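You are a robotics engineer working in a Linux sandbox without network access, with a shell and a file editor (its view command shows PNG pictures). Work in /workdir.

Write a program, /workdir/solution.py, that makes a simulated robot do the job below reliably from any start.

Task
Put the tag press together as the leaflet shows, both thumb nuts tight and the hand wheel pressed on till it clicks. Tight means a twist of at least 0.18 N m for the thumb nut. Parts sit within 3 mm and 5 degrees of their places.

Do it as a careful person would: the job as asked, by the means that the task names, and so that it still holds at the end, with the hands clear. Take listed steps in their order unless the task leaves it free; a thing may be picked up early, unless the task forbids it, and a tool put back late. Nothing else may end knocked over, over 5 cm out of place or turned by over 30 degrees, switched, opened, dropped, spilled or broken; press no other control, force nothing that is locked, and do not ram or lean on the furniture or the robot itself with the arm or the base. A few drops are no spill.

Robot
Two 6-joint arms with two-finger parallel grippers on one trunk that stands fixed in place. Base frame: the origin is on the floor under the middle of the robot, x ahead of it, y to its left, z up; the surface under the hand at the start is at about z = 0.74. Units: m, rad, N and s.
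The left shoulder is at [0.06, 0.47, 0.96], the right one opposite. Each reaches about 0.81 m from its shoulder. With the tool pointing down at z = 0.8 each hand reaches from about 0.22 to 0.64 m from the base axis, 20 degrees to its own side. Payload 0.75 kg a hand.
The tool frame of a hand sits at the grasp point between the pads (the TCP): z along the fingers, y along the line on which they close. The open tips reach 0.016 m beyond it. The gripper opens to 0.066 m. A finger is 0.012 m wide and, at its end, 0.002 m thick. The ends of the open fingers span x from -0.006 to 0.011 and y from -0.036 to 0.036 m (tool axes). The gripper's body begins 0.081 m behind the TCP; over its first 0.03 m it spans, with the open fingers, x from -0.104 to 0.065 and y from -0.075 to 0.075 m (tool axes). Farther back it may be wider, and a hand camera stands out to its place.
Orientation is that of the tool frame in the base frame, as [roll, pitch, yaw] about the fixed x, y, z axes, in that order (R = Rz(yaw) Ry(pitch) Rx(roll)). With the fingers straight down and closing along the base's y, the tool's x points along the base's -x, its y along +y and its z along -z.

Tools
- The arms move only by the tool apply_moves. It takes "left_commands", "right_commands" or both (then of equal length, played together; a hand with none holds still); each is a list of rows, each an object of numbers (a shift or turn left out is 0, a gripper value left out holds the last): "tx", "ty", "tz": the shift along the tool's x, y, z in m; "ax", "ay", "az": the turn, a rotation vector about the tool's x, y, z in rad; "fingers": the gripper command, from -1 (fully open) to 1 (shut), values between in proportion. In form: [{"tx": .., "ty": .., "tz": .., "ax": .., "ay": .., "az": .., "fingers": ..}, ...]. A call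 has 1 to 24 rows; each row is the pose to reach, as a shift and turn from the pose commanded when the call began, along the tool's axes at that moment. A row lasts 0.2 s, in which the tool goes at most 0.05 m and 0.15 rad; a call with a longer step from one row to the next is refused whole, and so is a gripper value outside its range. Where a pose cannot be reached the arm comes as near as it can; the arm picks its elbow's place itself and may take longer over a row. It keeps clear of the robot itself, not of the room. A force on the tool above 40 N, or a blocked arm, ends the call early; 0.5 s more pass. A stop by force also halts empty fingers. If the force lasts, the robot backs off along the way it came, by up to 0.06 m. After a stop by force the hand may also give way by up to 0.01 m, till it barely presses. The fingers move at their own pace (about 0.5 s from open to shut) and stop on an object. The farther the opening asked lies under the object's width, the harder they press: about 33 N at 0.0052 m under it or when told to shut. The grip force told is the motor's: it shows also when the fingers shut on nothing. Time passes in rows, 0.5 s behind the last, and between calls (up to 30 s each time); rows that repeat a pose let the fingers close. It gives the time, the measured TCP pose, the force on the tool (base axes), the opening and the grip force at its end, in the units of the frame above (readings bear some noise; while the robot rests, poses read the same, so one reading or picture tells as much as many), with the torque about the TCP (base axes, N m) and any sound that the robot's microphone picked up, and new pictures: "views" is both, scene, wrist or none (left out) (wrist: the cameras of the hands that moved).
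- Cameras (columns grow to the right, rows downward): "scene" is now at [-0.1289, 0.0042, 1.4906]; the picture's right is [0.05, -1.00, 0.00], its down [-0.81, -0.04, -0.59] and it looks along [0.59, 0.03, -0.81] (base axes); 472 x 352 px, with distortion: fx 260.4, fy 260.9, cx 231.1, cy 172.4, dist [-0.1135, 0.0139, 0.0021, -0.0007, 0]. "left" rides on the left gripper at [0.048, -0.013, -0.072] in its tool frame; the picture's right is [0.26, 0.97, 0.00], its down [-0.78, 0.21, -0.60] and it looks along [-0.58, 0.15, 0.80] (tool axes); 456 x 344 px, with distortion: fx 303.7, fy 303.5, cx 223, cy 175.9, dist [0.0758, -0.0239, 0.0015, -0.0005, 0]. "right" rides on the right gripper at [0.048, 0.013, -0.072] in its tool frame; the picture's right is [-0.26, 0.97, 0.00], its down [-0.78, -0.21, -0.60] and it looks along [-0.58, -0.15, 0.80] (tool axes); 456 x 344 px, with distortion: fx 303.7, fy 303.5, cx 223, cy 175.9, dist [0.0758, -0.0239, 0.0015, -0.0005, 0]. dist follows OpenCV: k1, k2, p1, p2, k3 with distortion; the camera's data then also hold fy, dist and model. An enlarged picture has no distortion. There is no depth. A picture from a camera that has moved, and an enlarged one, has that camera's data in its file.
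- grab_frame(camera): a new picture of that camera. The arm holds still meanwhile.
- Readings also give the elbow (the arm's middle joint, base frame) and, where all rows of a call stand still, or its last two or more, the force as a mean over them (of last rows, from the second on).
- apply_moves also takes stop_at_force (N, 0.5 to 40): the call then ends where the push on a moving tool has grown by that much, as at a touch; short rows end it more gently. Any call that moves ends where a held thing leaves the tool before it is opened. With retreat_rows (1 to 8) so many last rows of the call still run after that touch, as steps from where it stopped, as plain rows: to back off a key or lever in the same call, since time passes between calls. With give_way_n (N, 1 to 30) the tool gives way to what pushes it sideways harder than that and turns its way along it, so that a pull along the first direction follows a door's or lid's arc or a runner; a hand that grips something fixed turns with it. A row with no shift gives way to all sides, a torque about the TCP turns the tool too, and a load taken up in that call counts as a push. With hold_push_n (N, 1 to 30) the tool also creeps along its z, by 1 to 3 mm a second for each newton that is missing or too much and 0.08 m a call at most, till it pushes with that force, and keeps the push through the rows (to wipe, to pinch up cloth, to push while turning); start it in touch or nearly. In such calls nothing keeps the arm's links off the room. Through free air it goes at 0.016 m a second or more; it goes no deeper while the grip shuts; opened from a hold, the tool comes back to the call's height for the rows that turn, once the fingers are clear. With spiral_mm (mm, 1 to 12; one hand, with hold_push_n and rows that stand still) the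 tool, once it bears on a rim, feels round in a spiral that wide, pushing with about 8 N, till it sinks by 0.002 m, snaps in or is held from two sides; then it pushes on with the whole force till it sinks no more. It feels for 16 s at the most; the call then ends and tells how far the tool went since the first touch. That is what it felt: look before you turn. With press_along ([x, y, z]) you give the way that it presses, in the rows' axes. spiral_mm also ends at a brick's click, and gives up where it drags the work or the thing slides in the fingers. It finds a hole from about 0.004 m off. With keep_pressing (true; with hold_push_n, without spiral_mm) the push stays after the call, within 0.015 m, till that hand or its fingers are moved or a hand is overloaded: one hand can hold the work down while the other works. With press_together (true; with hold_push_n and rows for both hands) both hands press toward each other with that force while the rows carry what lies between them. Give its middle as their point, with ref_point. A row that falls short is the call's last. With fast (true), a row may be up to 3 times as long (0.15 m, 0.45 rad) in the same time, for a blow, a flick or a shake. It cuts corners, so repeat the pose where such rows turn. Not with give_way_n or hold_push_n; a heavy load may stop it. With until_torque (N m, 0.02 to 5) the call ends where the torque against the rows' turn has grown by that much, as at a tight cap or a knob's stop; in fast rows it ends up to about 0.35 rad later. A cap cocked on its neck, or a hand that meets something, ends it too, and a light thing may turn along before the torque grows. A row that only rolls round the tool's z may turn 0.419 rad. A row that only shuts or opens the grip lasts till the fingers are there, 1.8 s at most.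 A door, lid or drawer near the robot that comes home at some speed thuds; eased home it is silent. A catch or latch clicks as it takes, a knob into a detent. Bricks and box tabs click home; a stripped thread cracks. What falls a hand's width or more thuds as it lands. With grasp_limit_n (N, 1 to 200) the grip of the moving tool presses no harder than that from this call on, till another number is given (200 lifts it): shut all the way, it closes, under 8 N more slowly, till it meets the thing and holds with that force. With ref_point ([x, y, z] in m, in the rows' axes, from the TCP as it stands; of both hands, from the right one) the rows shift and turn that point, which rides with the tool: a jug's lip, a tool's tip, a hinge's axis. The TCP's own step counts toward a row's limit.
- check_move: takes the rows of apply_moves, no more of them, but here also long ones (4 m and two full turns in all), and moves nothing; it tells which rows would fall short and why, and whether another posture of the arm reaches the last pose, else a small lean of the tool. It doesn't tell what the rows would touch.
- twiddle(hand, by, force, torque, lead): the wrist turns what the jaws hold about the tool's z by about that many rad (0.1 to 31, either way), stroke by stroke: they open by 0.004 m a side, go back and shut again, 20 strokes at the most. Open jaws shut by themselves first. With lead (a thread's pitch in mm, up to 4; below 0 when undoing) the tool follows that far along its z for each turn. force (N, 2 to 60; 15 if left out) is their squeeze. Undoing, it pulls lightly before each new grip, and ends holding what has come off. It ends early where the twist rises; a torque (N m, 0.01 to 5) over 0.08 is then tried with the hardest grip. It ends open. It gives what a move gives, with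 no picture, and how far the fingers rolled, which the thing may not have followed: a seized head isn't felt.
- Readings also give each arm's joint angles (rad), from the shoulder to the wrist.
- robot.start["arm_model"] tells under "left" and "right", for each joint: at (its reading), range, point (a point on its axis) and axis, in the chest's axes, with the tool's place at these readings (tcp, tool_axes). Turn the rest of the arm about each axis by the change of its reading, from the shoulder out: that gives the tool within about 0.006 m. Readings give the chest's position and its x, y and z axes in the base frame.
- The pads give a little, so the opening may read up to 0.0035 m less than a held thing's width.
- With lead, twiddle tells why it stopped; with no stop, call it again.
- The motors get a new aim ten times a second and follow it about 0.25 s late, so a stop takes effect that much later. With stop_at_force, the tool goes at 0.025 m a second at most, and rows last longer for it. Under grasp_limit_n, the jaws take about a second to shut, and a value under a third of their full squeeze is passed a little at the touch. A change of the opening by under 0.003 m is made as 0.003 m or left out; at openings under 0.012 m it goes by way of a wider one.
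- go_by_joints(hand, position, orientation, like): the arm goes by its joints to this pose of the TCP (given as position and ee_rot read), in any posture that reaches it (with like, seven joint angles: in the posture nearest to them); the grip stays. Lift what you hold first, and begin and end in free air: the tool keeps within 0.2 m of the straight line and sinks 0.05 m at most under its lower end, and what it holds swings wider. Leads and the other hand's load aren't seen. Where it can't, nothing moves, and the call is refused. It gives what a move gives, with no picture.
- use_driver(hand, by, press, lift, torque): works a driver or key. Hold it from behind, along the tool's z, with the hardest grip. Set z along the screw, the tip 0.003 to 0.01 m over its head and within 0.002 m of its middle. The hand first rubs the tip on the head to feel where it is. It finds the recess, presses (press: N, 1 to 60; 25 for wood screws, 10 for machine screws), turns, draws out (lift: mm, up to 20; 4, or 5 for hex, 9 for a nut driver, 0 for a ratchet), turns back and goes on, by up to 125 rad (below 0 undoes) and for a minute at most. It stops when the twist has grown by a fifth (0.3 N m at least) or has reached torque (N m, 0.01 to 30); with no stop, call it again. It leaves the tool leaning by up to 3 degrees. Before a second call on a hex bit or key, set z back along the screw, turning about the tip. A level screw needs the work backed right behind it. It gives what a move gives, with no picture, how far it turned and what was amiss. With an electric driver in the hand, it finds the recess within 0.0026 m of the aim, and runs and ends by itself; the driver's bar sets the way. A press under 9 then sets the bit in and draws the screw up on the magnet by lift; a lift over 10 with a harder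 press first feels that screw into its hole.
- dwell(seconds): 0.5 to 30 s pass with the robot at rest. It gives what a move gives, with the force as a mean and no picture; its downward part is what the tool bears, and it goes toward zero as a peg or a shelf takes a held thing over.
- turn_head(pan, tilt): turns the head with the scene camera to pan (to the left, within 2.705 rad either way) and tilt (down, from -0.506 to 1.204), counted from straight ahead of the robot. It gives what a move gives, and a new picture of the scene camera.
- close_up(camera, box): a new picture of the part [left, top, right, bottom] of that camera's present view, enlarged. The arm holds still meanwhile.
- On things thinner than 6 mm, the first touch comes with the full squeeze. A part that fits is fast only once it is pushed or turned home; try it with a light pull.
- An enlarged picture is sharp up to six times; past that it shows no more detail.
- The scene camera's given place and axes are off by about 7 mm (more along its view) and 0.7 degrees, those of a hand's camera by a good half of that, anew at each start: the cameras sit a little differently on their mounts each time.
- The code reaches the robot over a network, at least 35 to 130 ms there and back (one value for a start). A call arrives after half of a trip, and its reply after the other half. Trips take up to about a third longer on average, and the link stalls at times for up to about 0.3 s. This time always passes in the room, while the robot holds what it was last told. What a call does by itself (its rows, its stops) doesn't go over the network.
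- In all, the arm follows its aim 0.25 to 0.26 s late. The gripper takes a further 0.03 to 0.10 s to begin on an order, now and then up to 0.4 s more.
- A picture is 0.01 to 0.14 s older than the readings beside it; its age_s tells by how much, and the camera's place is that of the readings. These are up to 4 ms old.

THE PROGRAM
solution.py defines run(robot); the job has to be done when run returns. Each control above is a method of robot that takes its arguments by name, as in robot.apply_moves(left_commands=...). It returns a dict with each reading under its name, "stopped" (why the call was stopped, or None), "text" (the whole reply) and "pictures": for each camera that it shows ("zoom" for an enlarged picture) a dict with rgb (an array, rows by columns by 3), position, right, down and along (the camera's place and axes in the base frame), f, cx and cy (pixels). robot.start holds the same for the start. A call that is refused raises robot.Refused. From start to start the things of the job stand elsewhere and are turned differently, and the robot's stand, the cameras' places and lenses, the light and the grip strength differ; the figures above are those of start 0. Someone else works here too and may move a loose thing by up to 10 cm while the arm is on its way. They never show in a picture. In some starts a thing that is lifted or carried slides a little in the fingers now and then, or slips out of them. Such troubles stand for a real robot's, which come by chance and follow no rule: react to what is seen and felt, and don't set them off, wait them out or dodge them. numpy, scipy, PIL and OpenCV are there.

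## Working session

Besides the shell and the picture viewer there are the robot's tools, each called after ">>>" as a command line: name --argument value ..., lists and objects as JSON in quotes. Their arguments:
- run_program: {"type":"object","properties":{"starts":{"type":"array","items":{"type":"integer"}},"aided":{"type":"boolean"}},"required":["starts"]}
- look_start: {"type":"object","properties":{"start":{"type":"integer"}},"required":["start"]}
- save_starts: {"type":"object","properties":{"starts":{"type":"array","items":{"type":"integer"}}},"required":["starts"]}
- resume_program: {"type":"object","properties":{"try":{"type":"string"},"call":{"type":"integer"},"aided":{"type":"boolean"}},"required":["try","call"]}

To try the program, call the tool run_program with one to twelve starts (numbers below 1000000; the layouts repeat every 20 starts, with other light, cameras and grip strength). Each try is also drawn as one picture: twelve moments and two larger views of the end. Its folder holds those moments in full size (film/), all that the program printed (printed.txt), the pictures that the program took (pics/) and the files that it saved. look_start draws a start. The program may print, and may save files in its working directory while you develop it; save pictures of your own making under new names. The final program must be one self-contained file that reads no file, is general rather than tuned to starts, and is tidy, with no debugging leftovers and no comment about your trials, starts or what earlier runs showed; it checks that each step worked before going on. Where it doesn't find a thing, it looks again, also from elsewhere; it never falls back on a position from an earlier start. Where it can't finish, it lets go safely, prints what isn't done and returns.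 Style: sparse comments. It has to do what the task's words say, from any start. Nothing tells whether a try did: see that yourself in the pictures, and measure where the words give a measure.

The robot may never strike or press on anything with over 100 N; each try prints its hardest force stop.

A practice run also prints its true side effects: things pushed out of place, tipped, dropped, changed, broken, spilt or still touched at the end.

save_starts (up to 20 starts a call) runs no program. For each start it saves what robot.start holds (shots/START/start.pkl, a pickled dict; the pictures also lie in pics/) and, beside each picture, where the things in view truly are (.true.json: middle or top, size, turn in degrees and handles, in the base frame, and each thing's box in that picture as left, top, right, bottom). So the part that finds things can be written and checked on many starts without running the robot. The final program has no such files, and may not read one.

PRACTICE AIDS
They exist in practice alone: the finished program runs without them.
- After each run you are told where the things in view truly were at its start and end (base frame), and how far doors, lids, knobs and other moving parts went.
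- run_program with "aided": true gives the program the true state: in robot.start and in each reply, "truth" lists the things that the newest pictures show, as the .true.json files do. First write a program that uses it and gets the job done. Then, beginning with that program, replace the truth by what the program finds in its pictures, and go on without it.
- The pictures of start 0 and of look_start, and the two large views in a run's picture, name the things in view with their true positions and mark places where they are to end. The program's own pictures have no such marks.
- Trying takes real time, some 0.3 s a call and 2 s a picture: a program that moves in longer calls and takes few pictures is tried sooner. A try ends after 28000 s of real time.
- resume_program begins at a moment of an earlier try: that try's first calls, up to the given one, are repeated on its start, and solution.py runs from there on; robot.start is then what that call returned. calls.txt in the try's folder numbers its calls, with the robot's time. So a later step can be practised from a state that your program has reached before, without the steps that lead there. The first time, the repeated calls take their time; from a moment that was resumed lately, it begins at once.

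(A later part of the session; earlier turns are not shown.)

View /workdir/tmp/b.png

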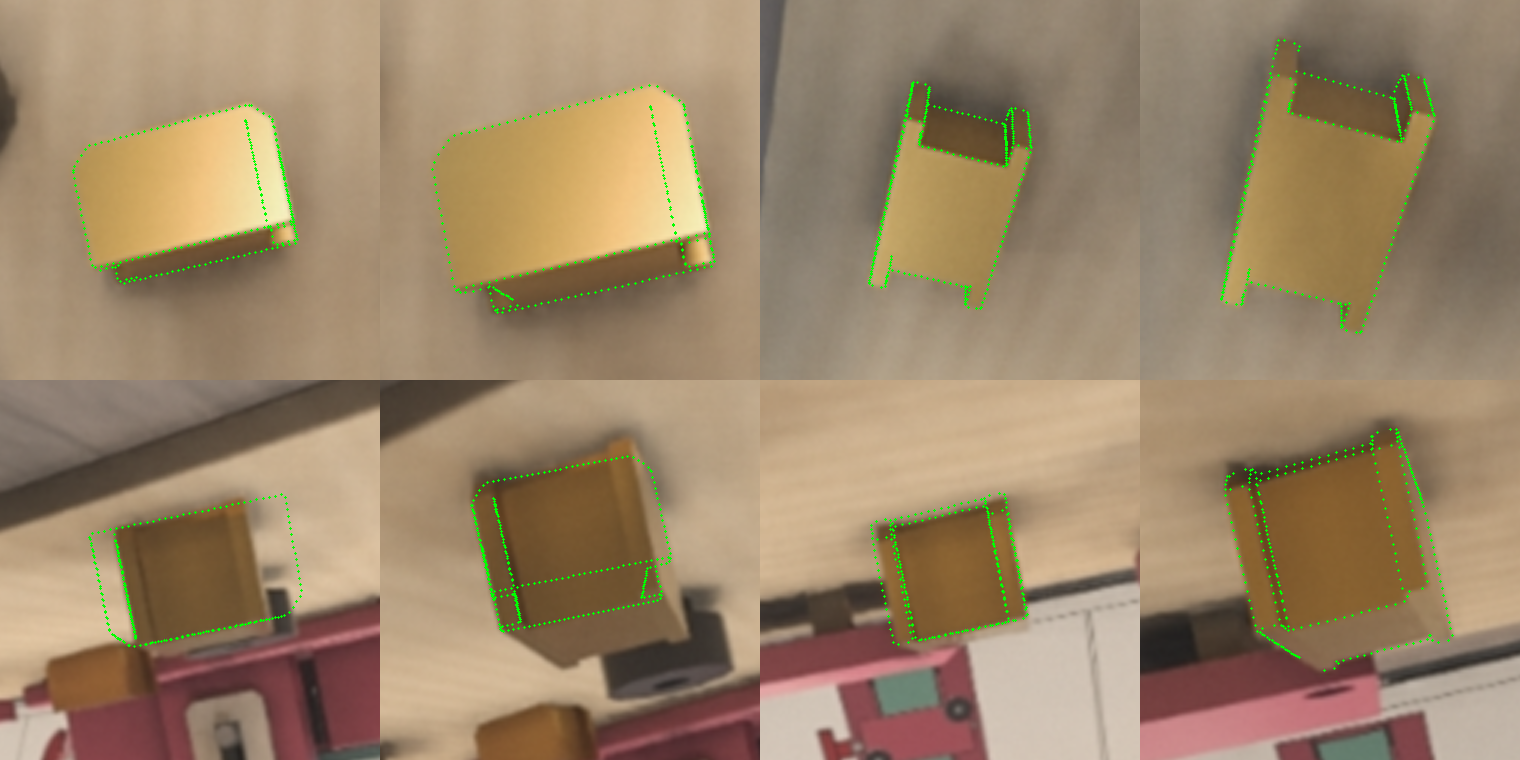

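```bash
cd /workdir && wc -l src/*.py && cat build.sh && cat src/a_geom.py src/a_hooks.py src/b_view.py
```

```text
   208 src/a_geom.py
    54 src/a_hooks.py
    95 src/b_view.py
   104 src/c_fit.py
   121 src/d_shapes.py
   100 src/d_zkinds.py
    61 src/e_kin.py
   231 src/f_arm.py
   176 src/g_scene.py
   229 src/h_bench.py
   170 src/i_plan.py
   154 src/j_steps.py
   285 src/k_job.py
  1988 total
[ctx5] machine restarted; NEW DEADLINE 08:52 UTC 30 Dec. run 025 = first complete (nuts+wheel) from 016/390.
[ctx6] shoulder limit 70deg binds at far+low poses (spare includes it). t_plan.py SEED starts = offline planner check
#!/bin/bash
# build.sh            -> dev build from the start
# build.sh extra.py.. -> dev build + extra files (may redefine run / SAVED)
# build.sh final      -> stripped build
cd /workdir
if [ "$1" = final ]; then cat src/[a-y]_*.py | grep -v '#dev$' > solution.py; else cat src/[a-y]_*.py "$@" > solution.py; fi
python3 -m py_compile solution.py
"""Puts the tag press together. Lengths are in mm except in the calls to the robot."""
import cv2
import numpy as np
from scipy.optimize import least_squares
from scipy.spatial import ConvexHull
from scipy.spatial.transform import Rotation

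DEG = np.pi / 180
EX, EY, EZ = np.eye(3)
DOWN = np.diag([-1.0, 1.0, -1.0])


# ---------------------------------------------------------------- poses

def rot(v):
    return cv2.Rodrigues(np.asarray(v, float))[0]


def rotvec(R):
    return Rotation.from_matrix(R[:3, :3]).as_rotvec()


def pose(p=(0, 0, 0), R=None):
    T = np.eye(4)
    T[:3, 3] = p
    if R is not None:
        T[:3, :3] = R
    return T


def turn(axis, angle):
    return pose(R=rot(np.asarray(axis, float) * angle))


def raised(T, height):
    return pose((0, 0, height)) @ T


def backed(T, distance):
    """A tool pose drawn back along its fingers."""
    return T @ pose((0, 0, -distance))


def inv(T):
    return pose(-T[:3, :3].T @ T[:3, 3], T[:3, :3].T)


def apply(T, P):
    return np.asarray(P, float) @ T[:3, :3].T + T[:3, 3]


def unit(v):
    v = np.asarray(v, float)
    return v / (np.linalg.norm(v, axis=-1, keepdims=True) + 1e-12)


def wrap(a, period=2 * np.pi):
    return (a + period / 2) % period - period / 2


def twist(T):
    return np.r_[T[:3, 3], rotvec(T)]


def screw(x):
    return pose(x[:3], rot(x[3:]))


def offset(T, base):
    """The shift and the turn, in the outer axes, that take the pose base to T."""
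    return np.r_[T[:3, 3] - base[:3, 3], rotvec(T[:3, :3] @ base[:3, :3].T)]


def nudged(T, x):
    return pose(T[:3, 3] + x[:3], rot(x[3:]) @ T[:3, :3])


def yaw_of(T):
    return np.arctan2(T[1, 0], T[0, 0])


def tilt_of(T):
    return np.arccos(np.clip(T[2, 2], -1, 1))


def align(a, b):
    """The smallest rotation that takes direction a to direction b."""
    a, b = unit(a), unit(b)
    c = np.cross(a, b)
    return rot(unit(c) * np.arctan2(np.linalg.norm(c), a @ b))


# ---------------------------------------------------------------- solids

class Solid:
    """A convex polyhedron. A smooth one shows only its outline, a plain one no edges at all."""

    def __init__(self, points, kind='sharp'):
        self.points = np.asarray(points, float)
        hull = ConvexHull(self.points)
        eq = hull.equations
        self.planes = eq[np.unique(eq.round(4), axis=0, return_index=True)[1]]
        self.faces, self.kind, self.round = hull.simplices, kind, None
        self.lines = []
        for i, (face, near) in enumerate(zip(hull.simplices, hull.neighbors)):
            for k, j in enumerate(near):
                if kind != 'plain' and j > i and eq[i, :3] @ eq[j, :3] < 0.999:
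                    self.lines.append((*self.points[np.delete(face, k)], eq[i, :3], eq[j, :3]))

    def moved(self, T):
        solid = Solid(apply(T, self.points), self.kind)
        if self.round:
            solid.round = (*apply(T, self.round[:2]), self.round[2])
        return solid


def box(x, y, z, kind='sharp'):
    return Solid([(a, b, c) for a in x for b in y for c in z], kind)


def circle(centre, axis, radius, n):
    """Points on a circle and the tangents there."""
    R = align(EZ, axis) if axis[2] > -0.99 else np.diag([1., -1, -1])
    a = (np.arange(n) + 0.5) * 2 * np.pi / n
    out = np.c_[np.cos(a), np.sin(a), 0 * a] @ R.T
    return np.asarray(centre, float) + radius * out, np.cross(axis, out)


def cylinder(a, b, radius, end_radius=None):
    a, b = np.asarray(a, float), np.asarray(b, float)
    radii = radius, end_radius or radius
    axis = unit(b - a)
    s = Solid(np.vstack([circle(c, axis, r, 16)[0] for c, r in zip((a, b), radii)]), 'plain')
    s.round = a, b, radii
    return s


class Shape:
    """A union of solids, with sample points on its true edges. Rings are further round edges."""

    def __init__(self, solids, rings=(), pitch=2.0):
        self.solids, self.pitch = solids, pitch
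        self.planes = np.vstack([s.planes for s in solids])
        self.first = np.cumsum([0] + [len(s.planes) for s in solids[:-1]])
        self.points = np.vstack([s.points for s in solids])
        self.low, self.high = self.points.min(0), self.points.max(0)
        rings, rows = list(rings), [np.zeros((0, 13))]
        for s in solids:
            for a, b, n1, n2 in s.lines:
                n = max(1, int(np.linalg.norm(b - a) / pitch))
                p = a + (b - a) * ((np.arange(n) + 0.5) / n)[:, None]
                smooth = s.kind == 'smooth' or n1 @ n2 > 0.85
                rows.append(np.c_[p, np.tile(np.r_[unit(b - a), n1, n2, smooth], (n, 1))])
            if s.round:
                a, b, radii = s.round
                rings += [(c, unit(b - a), r) for c, r in zip((a, b), radii)]
        rows = np.vstack(rows)
        P, D, u = rows[:, :3], rows[:, 3:6], rows[:, 6:9]
        filled = sum(self.holds(P + 0.2 * (np.cos(a) * u + np.sin(a) * np.cross(D, u))).astype(int)
                     for a in (np.arange(16) + 0.5) * np.pi / 8)
        rows = [rows[np.where(rows[:, 12] > 0, filled <= 8, (filled != 8) & (filled < 15))]]
        for c, axis, r in rings:
            p, d = circle(c, np.asarray(axis, float), r, max(12, int(2 * np.pi * r / pitch)))
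            rows.append(np.c_[p, d, np.zeros((len(p), 7))])
        self.rows = np.vstack(rows)

    def depth(self, P):
        """About how far the points lie outside the shape (below 0: inside)."""
        d = P @ self.planes[:, :3].T + self.planes[:, 3]
        return np.maximum.reduceat(d, self.first, axis=1).min(axis=1)

    def holds(self, P):
        return self.depth(P) < 0

    def hides(self, eye, P, grow=-0.15):
        """Which points are hidden from the eye by this shape."""
        n = self.planes[:, :3].astype(np.float32)
        gap = (grow - self.planes[:, 3] - self.planes[:, :3] @ eye).astype(np.float32)
        rate = (P - eye).astype(np.float32) @ n.T
        rate[rate == 0] = 1e-9
        t = gap / rate
        enter = np.maximum.reduceat(np.where(rate < 0, t, 0), self.first, axis=1)
        leave = np.minimum.reduceat(np.where(rate > 0, t, 1), self.first, axis=1)
        return (np.maximum(enter, 0) < np.minimum(leave, 1)).any(axis=1)

    def edges(self, eye):
        """The edge and outline samples that the shape itself doesn't hide from the eye."""
        rows = self.rows
        facing = [((eye - rows[:, :3]) * rows[:, k:k + 3]).sum(1) for k in (6, 9)]
        rows = rows[(rows[:, 12] == 0) | (facing[0] * facing[1] < 0)]
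        P, D = [rows[:, :3]], [rows[:, 3:6]]
        for s in self.solids:
            if s.round:
                a, b, (ra, rb) = s.round
                axis = unit(b - a)
                off = (eye - a) - axis * ((eye - a) @ axis)
                c = ra / (np.linalg.norm(off) + 1e-9)
                if c < 0.9:
                    n = max(1, int(np.linalg.norm(b - a) / self.pitch))
                    k = ((np.arange(n) + 0.5) / n)[:, None]
                    for sign in (-1, 1):
                        out = c * unit(off) + sign * np.sqrt(1 - c * c) * np.cross(axis, unit(off))
                        p, q = a + ra * out, b + rb * out
                        P.append(p + (q - p) * k)
                        D.append(np.tile(unit(q - p), (n, 1)))
        P, D = np.vstack(P), np.vstack(D)
        seen = ~self.hides(eye, P)
        return P[seen], D[seen]
import pickle, time, traceback  #dev
LOG = []; np.set_printoptions(suppress=True)  #dev
def note(*a):  #dev
    with open('notes.txt', 'a') as f: f.write(' '.join(np.array2string(x, precision=2, suppress_small=True, max_line_width=200) if isinstance(x, np.ndarray) else f'{x:.2f}' if isinstance(x, (float, np.floating)) else str(x) for x in a) + '\n')  #dev
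def tw(T): return twist(T) * [1, 1, 1, 1 / DEG, 1 / DEG, 1 / DEG]  #dev
def snap(tag, view, cam, items, text=''):  #dev
    im = cv2.resize((255 * (view.rgb / 255.) ** 0.7).astype(np.uint8), None, fx=1.5, fy=1.5, interpolation=cv2.INTER_CUBIC)  #dev
    for k, it in enumerate(items):  #dev
        b = inv(cam); P, uv, n = view.outline(it[0], b @ it[1], [(s, b @ U, g) for s, U, g in (it[2] if len(it) > 2 else ())])  #dev
        for q in uv: cv2.circle(im, (int(round((q[0] + .5) * 1.5 - .5)), int(round((q[1] + .5) * 1.5 - .5))), 1, [(0, 255, 0), (0, 255, 255), (255, 255, 0), (255, 128, 0), (255, 255, 255), (0, 128, 255)][k % 6], -1)  #dev
    n = len(LOG); LOG.append(tag); cv2.putText(im, f'{n} {tag} {text}', (4, 16), 0, 0.5, (255, 255, 0))  #dev
    cv2.imwrite(f's{n:03d}_{tag}.jpg', im[:, :, ::-1], [cv2.IMWRITE_JPEG_QUALITY, 92]); note(f'  [s{n:03d}_{tag}]', text)  #dev
import io, base64, zlib  #dev
SAVED = None  #dev
class Counting:  #dev
    def __init__(s, r): s.r, s.n, s.start, s.Refused, s.t = r, 0, r.start, r.Refused, 0  #dev
    def __getattr__(s, k):  #dev
        def f(**kw):  #dev
            s.n += 1; out = getattr(s.r, k)(**kw); s.t = out.get('t', s.t); return out  #dev
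        return f  #dev
def _names():  #dev
    N = {k: v for k, v in globals().items() if isinstance(v, (type, Kind, Shape))}  #dev
    for i, k in enumerate(KINDS):  #dev
        N[f'stand{i}'] = k.stand or k  #dev
        N.update({f'grip{i}_{j}': g for j, g in enumerate(k.grips)})  #dev
    return N  #dev
def checkpoint(job):  #dev
    ids = {id(v): k for k, v in _names().items()}; ids[id(job.robot)] = 'robot'  #dev
    class P(pickle.Pickler):  #dev
        def persistent_id(s, o): return ids.get(id(o))  #dev
        def reducer_override(s, o):  #dev
            if type(o) is View: return _rebuild, (View, {k: v for k, v in vars(o).items() if k not in ('rgb', 'tone', '_maps')})  #dev
            if type(o) is Arm: return _rebuild, (Arm, {**vars(o), '_hands': {}, 'reply': {}})  #dev
            return NotImplemented  #dev
    ids[id(_rebuild)] = '_rebuild'  #dev
    with open(f'ckpt_{job.robot.n}.pkl', 'wb') as f: P(f).dump((job, job.robot.n))  #dev
    note('CHECKPOINT', job.robot.n, 't', job.robot.t, 'cpu', time.process_time(), time.strftime('%H:%M:%S'))  #dev
def _rebuild(c, d):  #dev
    o = c.__new__(c); o.__dict__.update(d); return o  #dev
def restore(robot, data):  #dev
    N = {**_names(), 'robot': robot, '_rebuild': _rebuild}  #dev
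    class U(pickle.Unpickler):  #dev
        def persistent_load(s, k): return N[k]  #dev
    job, robot.n = U(io.BytesIO(data)).load()  #dev
    for a in job.arms:  #dev
        if not hasattr(a, 'play_range'): a.play_range = a.PLAY.copy(); a.aim = a.q + a.tension()  #dev
        if not hasattr(a, 'busy'): a.busy = False  #dev
        if not hasattr(a, 'heard'): a.heard = ''  #dev
    if not hasattr(job, 'mistaken'): job.mistaken = []  #dev
    for p in job.parts: p.fast = getattr(p, 'fast', False)  #dev
    job.update_press()  #dev
    return job  #dev
def said(arm): return [l for l in arm.reply['text'].split('\n') if not l.startswith(('left', 'right', 'chest', 'head', 't:', 'stops so'))]  #dev
def dg(x): return x * [1, 1, 1, 57.3, 57.3, 57.3]  #dev


# ---------------------------------------------------------------- pictures

class View:
    """One picture. Poses that go with it are in the camera's axes: right, down, along."""

    def __init__(self, pic):
        self.rgb = np.asarray(pic['rgb'])[..., :3].astype(np.uint8)
        self.h, self.w = self.rgb.shape[:2]
        self.f = np.array([pic['f'], pic.get('fy', pic['f'])], float)
        self.c = np.array([pic['cx'], pic['cy']], float)
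        self.dist = np.asarray(pic.get('dist', np.zeros(5)), float)
        R = Rotation.from_matrix(np.array([pic['right'], pic['down'], pic['along']]).T).as_matrix()
        self.told = pose(1000 * np.asarray(pic['position'], float), R)
        smooth = cv2.GaussianBlur(self.rgb.astype(np.float32), (0, 0), 0.7)
        log = np.log(smooth + 12)
        r, g, b = np.moveaxis(log, 2, 0)
        self.tone = np.dstack([(r + g + b) / 3, 1.2 * (r - g), 1.2 * (g - b)]).astype(np.float32)
        self._maps = {}

    def project(self, P):
        z = np.maximum(P[..., 2], 1.0)
        x, y = P[..., 0] / z, P[..., 1] / z
        k1, k2, p1, p2, k3 = self.dist
        r2 = np.minimum(x * x + y * y, 2.0)
        k = 1 + r2 * (k1 + r2 * (k2 + r2 * k3))
        return np.stack([x * k + 2 * p1 * x * y + p2 * (r2 + 2 * x * x),
                         y * k + p1 * (r2 + 2 * y * y) + 2 * p2 * x * y], -1) * self.f + self.c

    def rays(self, uv):
        K = np.array([[self.f[0], 0, self.c[0]], [0, self.f[1], self.c[1]], [0, 0, 1]])
        xy = cv2.undistortPoints(np.asarray(uv, float).reshape(-1, 1, 2), K, self.dist)[:, 0]
        return np.c_[xy, np.ones(len(xy))]

    def inside(self, uv, margin=3):
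        return ((uv >= margin) & (uv <= [self.w - 1 - margin, self.h - 1 - margin])).all(-1)

    def sample(self, image, uv):
        uv = uv.astype(np.float32)
        return cv2.remap(image, uv[..., 0], uv[..., 1], cv2.INTER_LINEAR, borderMode=cv2.BORDER_REPLICATE)

    def widened(self, blur):
        """Edge strength from 0 to 1 for eight directions of the normal, spread over blur pixels."""
        if blur not in self._maps:
            gx = cv2.Sobel(self.tone, cv2.CV_32F, 1, 0, scale=0.125)
            gy = cv2.Sobel(self.tone, cv2.CV_32F, 0, 1, scale=0.125)
            disc = cv2.getStructuringElement(cv2.MORPH_ELLIPSE, (2 * blur + 1, 2 * blur + 1))
            maps = []
            for a in np.arange(8) * np.pi / 8:
                c, s = float(np.cos(a)), float(np.sin(a))
                across, along = np.linalg.norm(gx * c + gy * s, axis=2), np.linalg.norm(gy * c - gx * s, axis=2)
                e = cv2.GaussianBlur(np.maximum(across - 1.5 * along, 0), (0, 0), 0.8)
                e = cv2.GaussianBlur(cv2.dilate(e / (e + 0.02), disc), (0, 0), blur / 2)
                maps.append(np.pad(e, 1, constant_values=0.2))
            self._maps[blur] = np.array(maps)
        return self._maps[blur]

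    def outline(self, shape, T, others=()):
        """Visible edge samples of a shape at pose T: model points, pixels and unit normals."""
        P, D = shape.edges(inv(T)[:3, 3])
        C = apply(T, P)
        uv = self.project(C)
        keep = (C[:, 2] > 15) & self.inside(uv)
        for other, U, grow in others:
            if keep.any():
                back = inv(U)
                keep[keep] = ~other.hides(back[:3, 3], apply(back, C[keep]), grow)
        P, D, C, uv = P[keep], D[keep], C[keep], uv[keep]
        d = self.project(C + 0.5 * D @ T[:3, :3].T) - uv
        size = np.linalg.norm(d, axis=1)
        keep = size * C[:, 2] / self.f[0] > 0.15
        return P[keep], uv[keep], (d / (size[:, None] + 1e-9))[keep][:, ::-1] * [1, -1]

    def find_edges(self, uv, normal, reach):
        """Offsets and strengths of the three strongest edges along each normal."""
        s = np.arange(-reach - 2, reach + 3)
        line = uv[:, None] + normal[:, None] * s[None, :, None]
        side = (normal[:, ::-1] * [1, -1])[:, None]
        tone = sum(self.sample(self.tone, line + k * side) for k in (-1.5, 0, 1.5)) / 3
        g = np.linalg.norm(tone[:, 2:] - tone[:, :-2], axis=2) / 2
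        a, b, c = g[:, :-2], g[:, 1:-1], g[:, 2:]
        peak = np.where((b >= a) & (b > c), b, 0)
        offset = s[2:-2] + 0.5 * (a - c) / np.minimum(a - 2 * b + c, -1e-9)
        best = np.argsort(-peak, axis=1)[:, :3]
        return np.take_along_axis(offset, best, 1), np.take_along_axis(peak, best, 1)

    def cover(self, shape, T):
        """The pixels that a shape covers."""
        mask = np.zeros((self.h, self.w), np.uint8)
        for s in shape.solids:
            C = apply(T, s.points)
            if C[:, 2].min() > 5:
                cv2.fillConvexPoly(mask, cv2.convexHull(np.round(self.project(C) * 4).astype(np.int32)), 1, shift=2)
        return mask > 0
```

```bash
cd /workdir && cat src/c_fit.py src/d_shapes.py
```

```text
# ---------------------------------------------------------------- fitting shapes to pictures

class Fit:
    def __init__(self, T, score=0.0, count=0, info=None):
        self.T, self.score, self.count, self.info = T, score, count, info


def spread(shift, angle):
    """The information matrix of a guess with these standard deviations (mm, degrees), one or three each."""
    return np.diag(1 / np.r_[np.ones(3) * shift, np.ones(3) * angle * DEG] ** 2)


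def edge_rows(view, cam, T, P, normal):
    """Pixels of the points, and how they move along their normals as the pose T is nudged."""
    C = apply(inv(cam) @ T, P)
    z = np.maximum(C[:, 2], 1)
    n = normal * view.f
    g = np.c_[n / z[:, None], -(n * C[:, :2]).sum(1) / z ** 2] @ cam[:3, :3].T
    return view.project(C), np.c_[g, np.cross(P @ T[:3, :3].T, g)]


def refine(shots, shape, T, prior, guess=None, reaches=(6, 3, 2)):
    """Fits a shape's pose to the edges in several pictures, each as (view, its pose, occluders)."""
    guess = T if guess is None else guess
    H, score, count = 0 * prior, 0.0, 0
    for reach in reaches:
        found = []
        for view, cam, others in shots:
            back = inv(cam)
            P, uv, normal = view.outline(shape, back @ T, [(s, back @ U, g) for s, U, g in others])
            if len(P):
                found.append((view, cam, P, uv, normal) + view.find_edges(uv, normal, reach + 1))
        count = sum(len(f[2]) for f in found)
        if count < 8:
            return Fit(T, 0.0, count, 0 * prior)
        for width in np.geomspace(reach + 1, max(reach / 2, 1.3), 4):
            H, b, score = 0 * prior, -prior @ offset(T, guess), 0.0
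            for view, cam, P, uv, normal, shifts, strength in found:
                now, J = edge_rows(view, cam, T, P, normal)
                gap = shifts - ((now - uv) * normal).sum(1)[:, None]
                weight = strength / (strength + 0.02) * np.maximum(1 - (gap / width) ** 2, 0) ** 2
                weight[strength < 0.008] = 0
                k = np.arange(len(P)), weight.argmax(1)
                w = weight[k] * min(1.0, 60 / len(P) + 0.1)
                H = H + (J.T * w) @ J / (width / 2) ** 2
                b = b + (J.T * w) @ gap[k] / (width / 2) ** 2
                score += weight[k].sum()
            T = nudged(T, np.linalg.solve(H + prior, b))
    return Fit(T, score / count, count, H)


def best_shifts(view, uv, normal, reach, blur):
    """Scores every shift of an outline by up to reach pixels. Returns the scores and the step."""
    step = max(1, int(blur))
    maps = view.widened(blur)
    bins = np.round(np.arctan2(normal[:, 1], normal[:, 0]) / (np.pi / 8)).astype(int) % 8
    s = np.arange(-(reach // step), reach // step + 1) * step
    x = np.clip(np.round(uv[:, 0]).astype(int)[:, None] + s + 1, 0, view.w + 1)
    y = np.clip(np.round(uv[:, 1]).astype(int)[:, None] + s + 1, 0, view.h + 1)
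    return maps[bins[:, None, None], y[:, :, None], x[:, None, :]].mean(0), s


def peaks(score, count, apart=2):
    """Rows and columns of the highest local peaks."""
    score = np.where(score >= cv2.dilate(score, np.ones((3, 3), np.uint8)), score, -1)
    found = []
    while len(found) < count and score.max() > 0:
        row, col = np.unravel_index(score.argmax(), score.shape)
        score[max(row - apart, 0):row + apart + 1, max(col - apart, 0):col + apart + 1] = -1
        found.append((row, col))
    return found


def search(shot, shape, guesses, reach, prior, keep=4, blur=2):
    """Slides each guessed pose over the picture, and refines the best matches."""
    view, cam, others = shot
    back = inv(cam)
    others = [(s, back @ U, g) for s, U, g in others]
    starts = []
    for T in guesses:
        P, uv, normal = view.outline(shape, back @ T, others)
        if len(P) < 12:
            continue
        every = max(1, len(P) // 200)
        score, s = best_shifts(view, uv[::every], normal[::every], reach, blur)
        depth = np.median(apply(back @ T, P)[:, 2])
        for r, c in peaks(score, 3):
            shift = cam[:3, :3] @ np.r_[[s[c], s[r]] / view.f * depth, 0]
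            starts.append((score[r, c], pose(shift) @ T, T))
    starts.sort(key=lambda e: -e[0])
    fits = [refine([shot], shape, T, prior, guess, (3 * blur, 4, 2)) for _, T, guess in starts[:keep]]
    return sorted(fits, key=lambda f: -f.score) or [Fit(guesses[0], info=0 * prior)]


def on_level(view, cam, pixel, height):
    """The point at this height that a pixel shows."""
    ray = cam[:3, :3] @ view.rays(pixel)[0]
    return cam[:3, 3] + ray * (height - cam[2, 3]) / min(ray[2], -0.05)


def likeness(tone, colour):
    return np.exp(-0.5 * (((tone - colour[0]) / colour[1]) ** 2).sum(-1))


# ---------------------------------------------------------------- the things, as drawn in the leaflet

SIDES = (-1, 1)
TABLE_HEIGHT, BOARD_THICKNESS = 740.0, 6.0
POST_TOP, STUD_TOP, STUD = 100.0, 121.5, np.array([20.0, -43.0])
SILL, REST, SHAFT = 24.0, 53.0, 5.0


def frame_shape():
    arc = np.arange(4) * np.pi / 6
    solids = [Solid([(i * (82.8 + 1.8 * np.cos(u) * np.cos(v)), j * (59.8 + 1.8 * np.cos(u) * np.sin(v)),
                      6 + k * (4.2 + 1.8 * np.sin(u)))
                     for i in SIDES for j in SIDES for k in SIDES for u in arc for v in arc[::3]], 'smooth')]
    for j in SIDES:
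        x, y = j * STUD
        solids += [box((-12.3, 12.3), (36 * j, 50 * j), (12, SILL)),
                   cylinder((x, y, POST_TOP), (x, y, STUD_TOP - 0.8), 3.8),
                   cylinder((x, y, STUD_TOP - 0.8), (x, y, STUD_TOP), 3.8, 3.0)]
        for i in SIDES:
            solids += [Solid([(i * x, j * y, z) for x in (12.3, 28) for y in (36, 50) for z in (12, 98.1)]
                             + [(i * x, j * y, POST_TOP) for x in (13.7, 28) for y in (37.4, 48.6)]),
                       box((34.2 * i, 81.5 * i), (20.2 * j, 33.2 * j), (12, REST)),
                       box((62 * i, 81.5 * i), (29.4 * j, 33.2 * j), (REST, 55.6))]
    return Shape(solids, pitch=2.5)


def slider_solids(half, top):
    """What a bearing and a block have in common: a core up to top, and flanges with a lead-in below."""
    outline = (12, -half), (13, -half), (16, 3 - half), (16, half), (12, half)
    core = (10.8, -half), (12, 1.2 - half), (12, top)
    return ([Solid([(i * x, j * y, z) for x, z in outline for y in (7.3, 10.2)]) for i in SIDES for j in SIDES]
            + [box((-12, 12), (7.3 * j, 10.2 * j), (-half, top)) for j in SIDES]
            + [Solid([(i * x, y, z) for x, z in core for i in SIDES for y in (-7.3, 7.3)])])


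def bearing_shape():
    prongs = [Solid([(i * x, y, z) for x in (5.2, 12) for y in (-10.2, 10.2) for z in (-16, 23.8)]
                    + [(i * x, y, 26) for x in (7.4, 12) for y in (-10.2, 10.2)]) for i in SIDES]
    return Shape(prongs + slider_solids(26, -16), pitch=1.5)


def roller_shape(reach):
    return Shape([cylinder((0, -31.7, 0), (0, 31.7, 0), 14), cylinder((0, 0.3 - reach, 0), (0, -31.7, 0), SHAFT),
                  cylinder((0, 31.7, 0), (0, 56.7, 0), SHAFT)], pitch=1.5)


def nut_shape():
    body = Solid([(14 * np.cos(a), 14 * np.sin(a), z) for a in np.arange(12) * np.pi / 6 for z in (-4, 8)])
    return Shape([body, cylinder((0, 0, -8), (0, 0, -4), 8)], [((0, 0, 8 * k), EZ, 4.3) for k in SIDES], pitch=1)


def wheel_shape():
    return Shape([cylinder((0, 0, -22), (0, 0, -6), 10), cylinder((0, 0, -6), (0, 0, 4.2), 27),
                  cylinder((0, 0, 4.2), (0, 0, 6), 27, 25.2)], [((0, 0, 6), EZ, 20)], pitch=1.5)


def plate_shape(x, y, holes=()):
    return Shape([box((-x, x), (-y, y), (-4, 4))], [((*c, 4), EZ, 4.7) for c in holes], pitch=2)


FRAME = frame_shape()
BOARD_HALF, BOARD_MIDDLE = np.array([145.0, 280.0]), np.array([-10.0, 0.0])
BOARD = Shape([box(*(BOARD_MIDDLE + np.outer(SIDES, BOARD_HALF)).T, (-BOARD_THICKNESS, 0))], pitch=5)
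WORK_AREA = Shape([box((-400, 165), (-700, 700), (-BOARD_THICKNESS, 0), 'plain')])
WORLD = np.eye(4)
LEVELS = -BOARD_THICKNESS, 0, 12, REST + 8, POST_TOP + 8
LEAFLET_FOOT, LEAFLET_LEAN = 154.0, 0.36


# ---------------------------------------------------------------- the hand

PAD = np.array([2.9, 0.0, 8.0])
FULL_OPENING = 66.0


def finger_tip(side, width, kind):
    return Solid([(x, side * (width / 2 + 0.2 + y), 16 - 40 * d) for d in (0, 1)
                  for x in (-2.1 - 13.1 * d, 7.9 + 10.7 * d) for y in (3.2 * d, 1.1 + 12.6 * d)], kind)


def finger_tips(width):
    shape = Shape([finger_tip(j, width, 'smooth') for j in SIDES], pitch=0.8)
    shape.rows = shape.rows[shape.rows[:, 2] > -4]
    return shape


def finger_solids(width):
    solids = []
    for j in SIDES:
        w = width / 2
        solids += [finger_tip(j, width, 'plain'),
                   Solid([(x, j * (w + y), -24) for x in (-15.2, 18.6) for y in (3.2, 17)]
                         + [(x, j * (w + y), -36) for x in (-19.5, 22) for y in (4.2, 23)]
                         + [(x, j * (w + y), -54) for x in (-26, 24) for y in (5.6, 27)], 'plain'),
                   Solid([(x, j * (w + y), z) for y in (5, 26.5)
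                          for x, z in ((20, -33), (29, -39), (32.5, -46), (31, -53), (20, -58))], 'plain'),
                   box((-19, 25), (j * (w + 5.6), j * (w + 27)), (-80, -54), 'plain')]
    return solids


def palm_solids(camera):
    x, y, z = camera
    return [box((-21, 27), (-76, 76), (-110, -79), 'plain'), box((-30, 35), (-45, 45), (-110, -88), 'plain'),
            box((20, x + 15), (y - 12, y + 12), (z - 17, z + 7), 'plain'),
            box((-106, -30), (-24, 24), (-145, -96), 'plain'), box((-32, 32), (-28, 28), (-215, -110), 'plain')]


def surface_points(solids, pitch):
    """Points on the solids' faces, about pitch apart."""
    out = []
    for s in solids:
        for a, b, c in s.points[s.faces]:
            n = int(max(np.linalg.norm(b - a), np.linalg.norm(c - a), np.linalg.norm(c - b)) / pitch * 2) + 1
            u, v = np.meshgrid(np.arange(n + 1), np.arange(n + 1))
            keep = u + v <= n
            out.append(a + np.outer(u[keep] / n, b - a) + np.outer(v[keep] / n, c - a))
    P = np.vstack(out)
    P = P[np.unique(np.round(P / pitch), axis=0, return_index=True)[1]]
    return np.vstack([P] + [s.points for s in solids])
```

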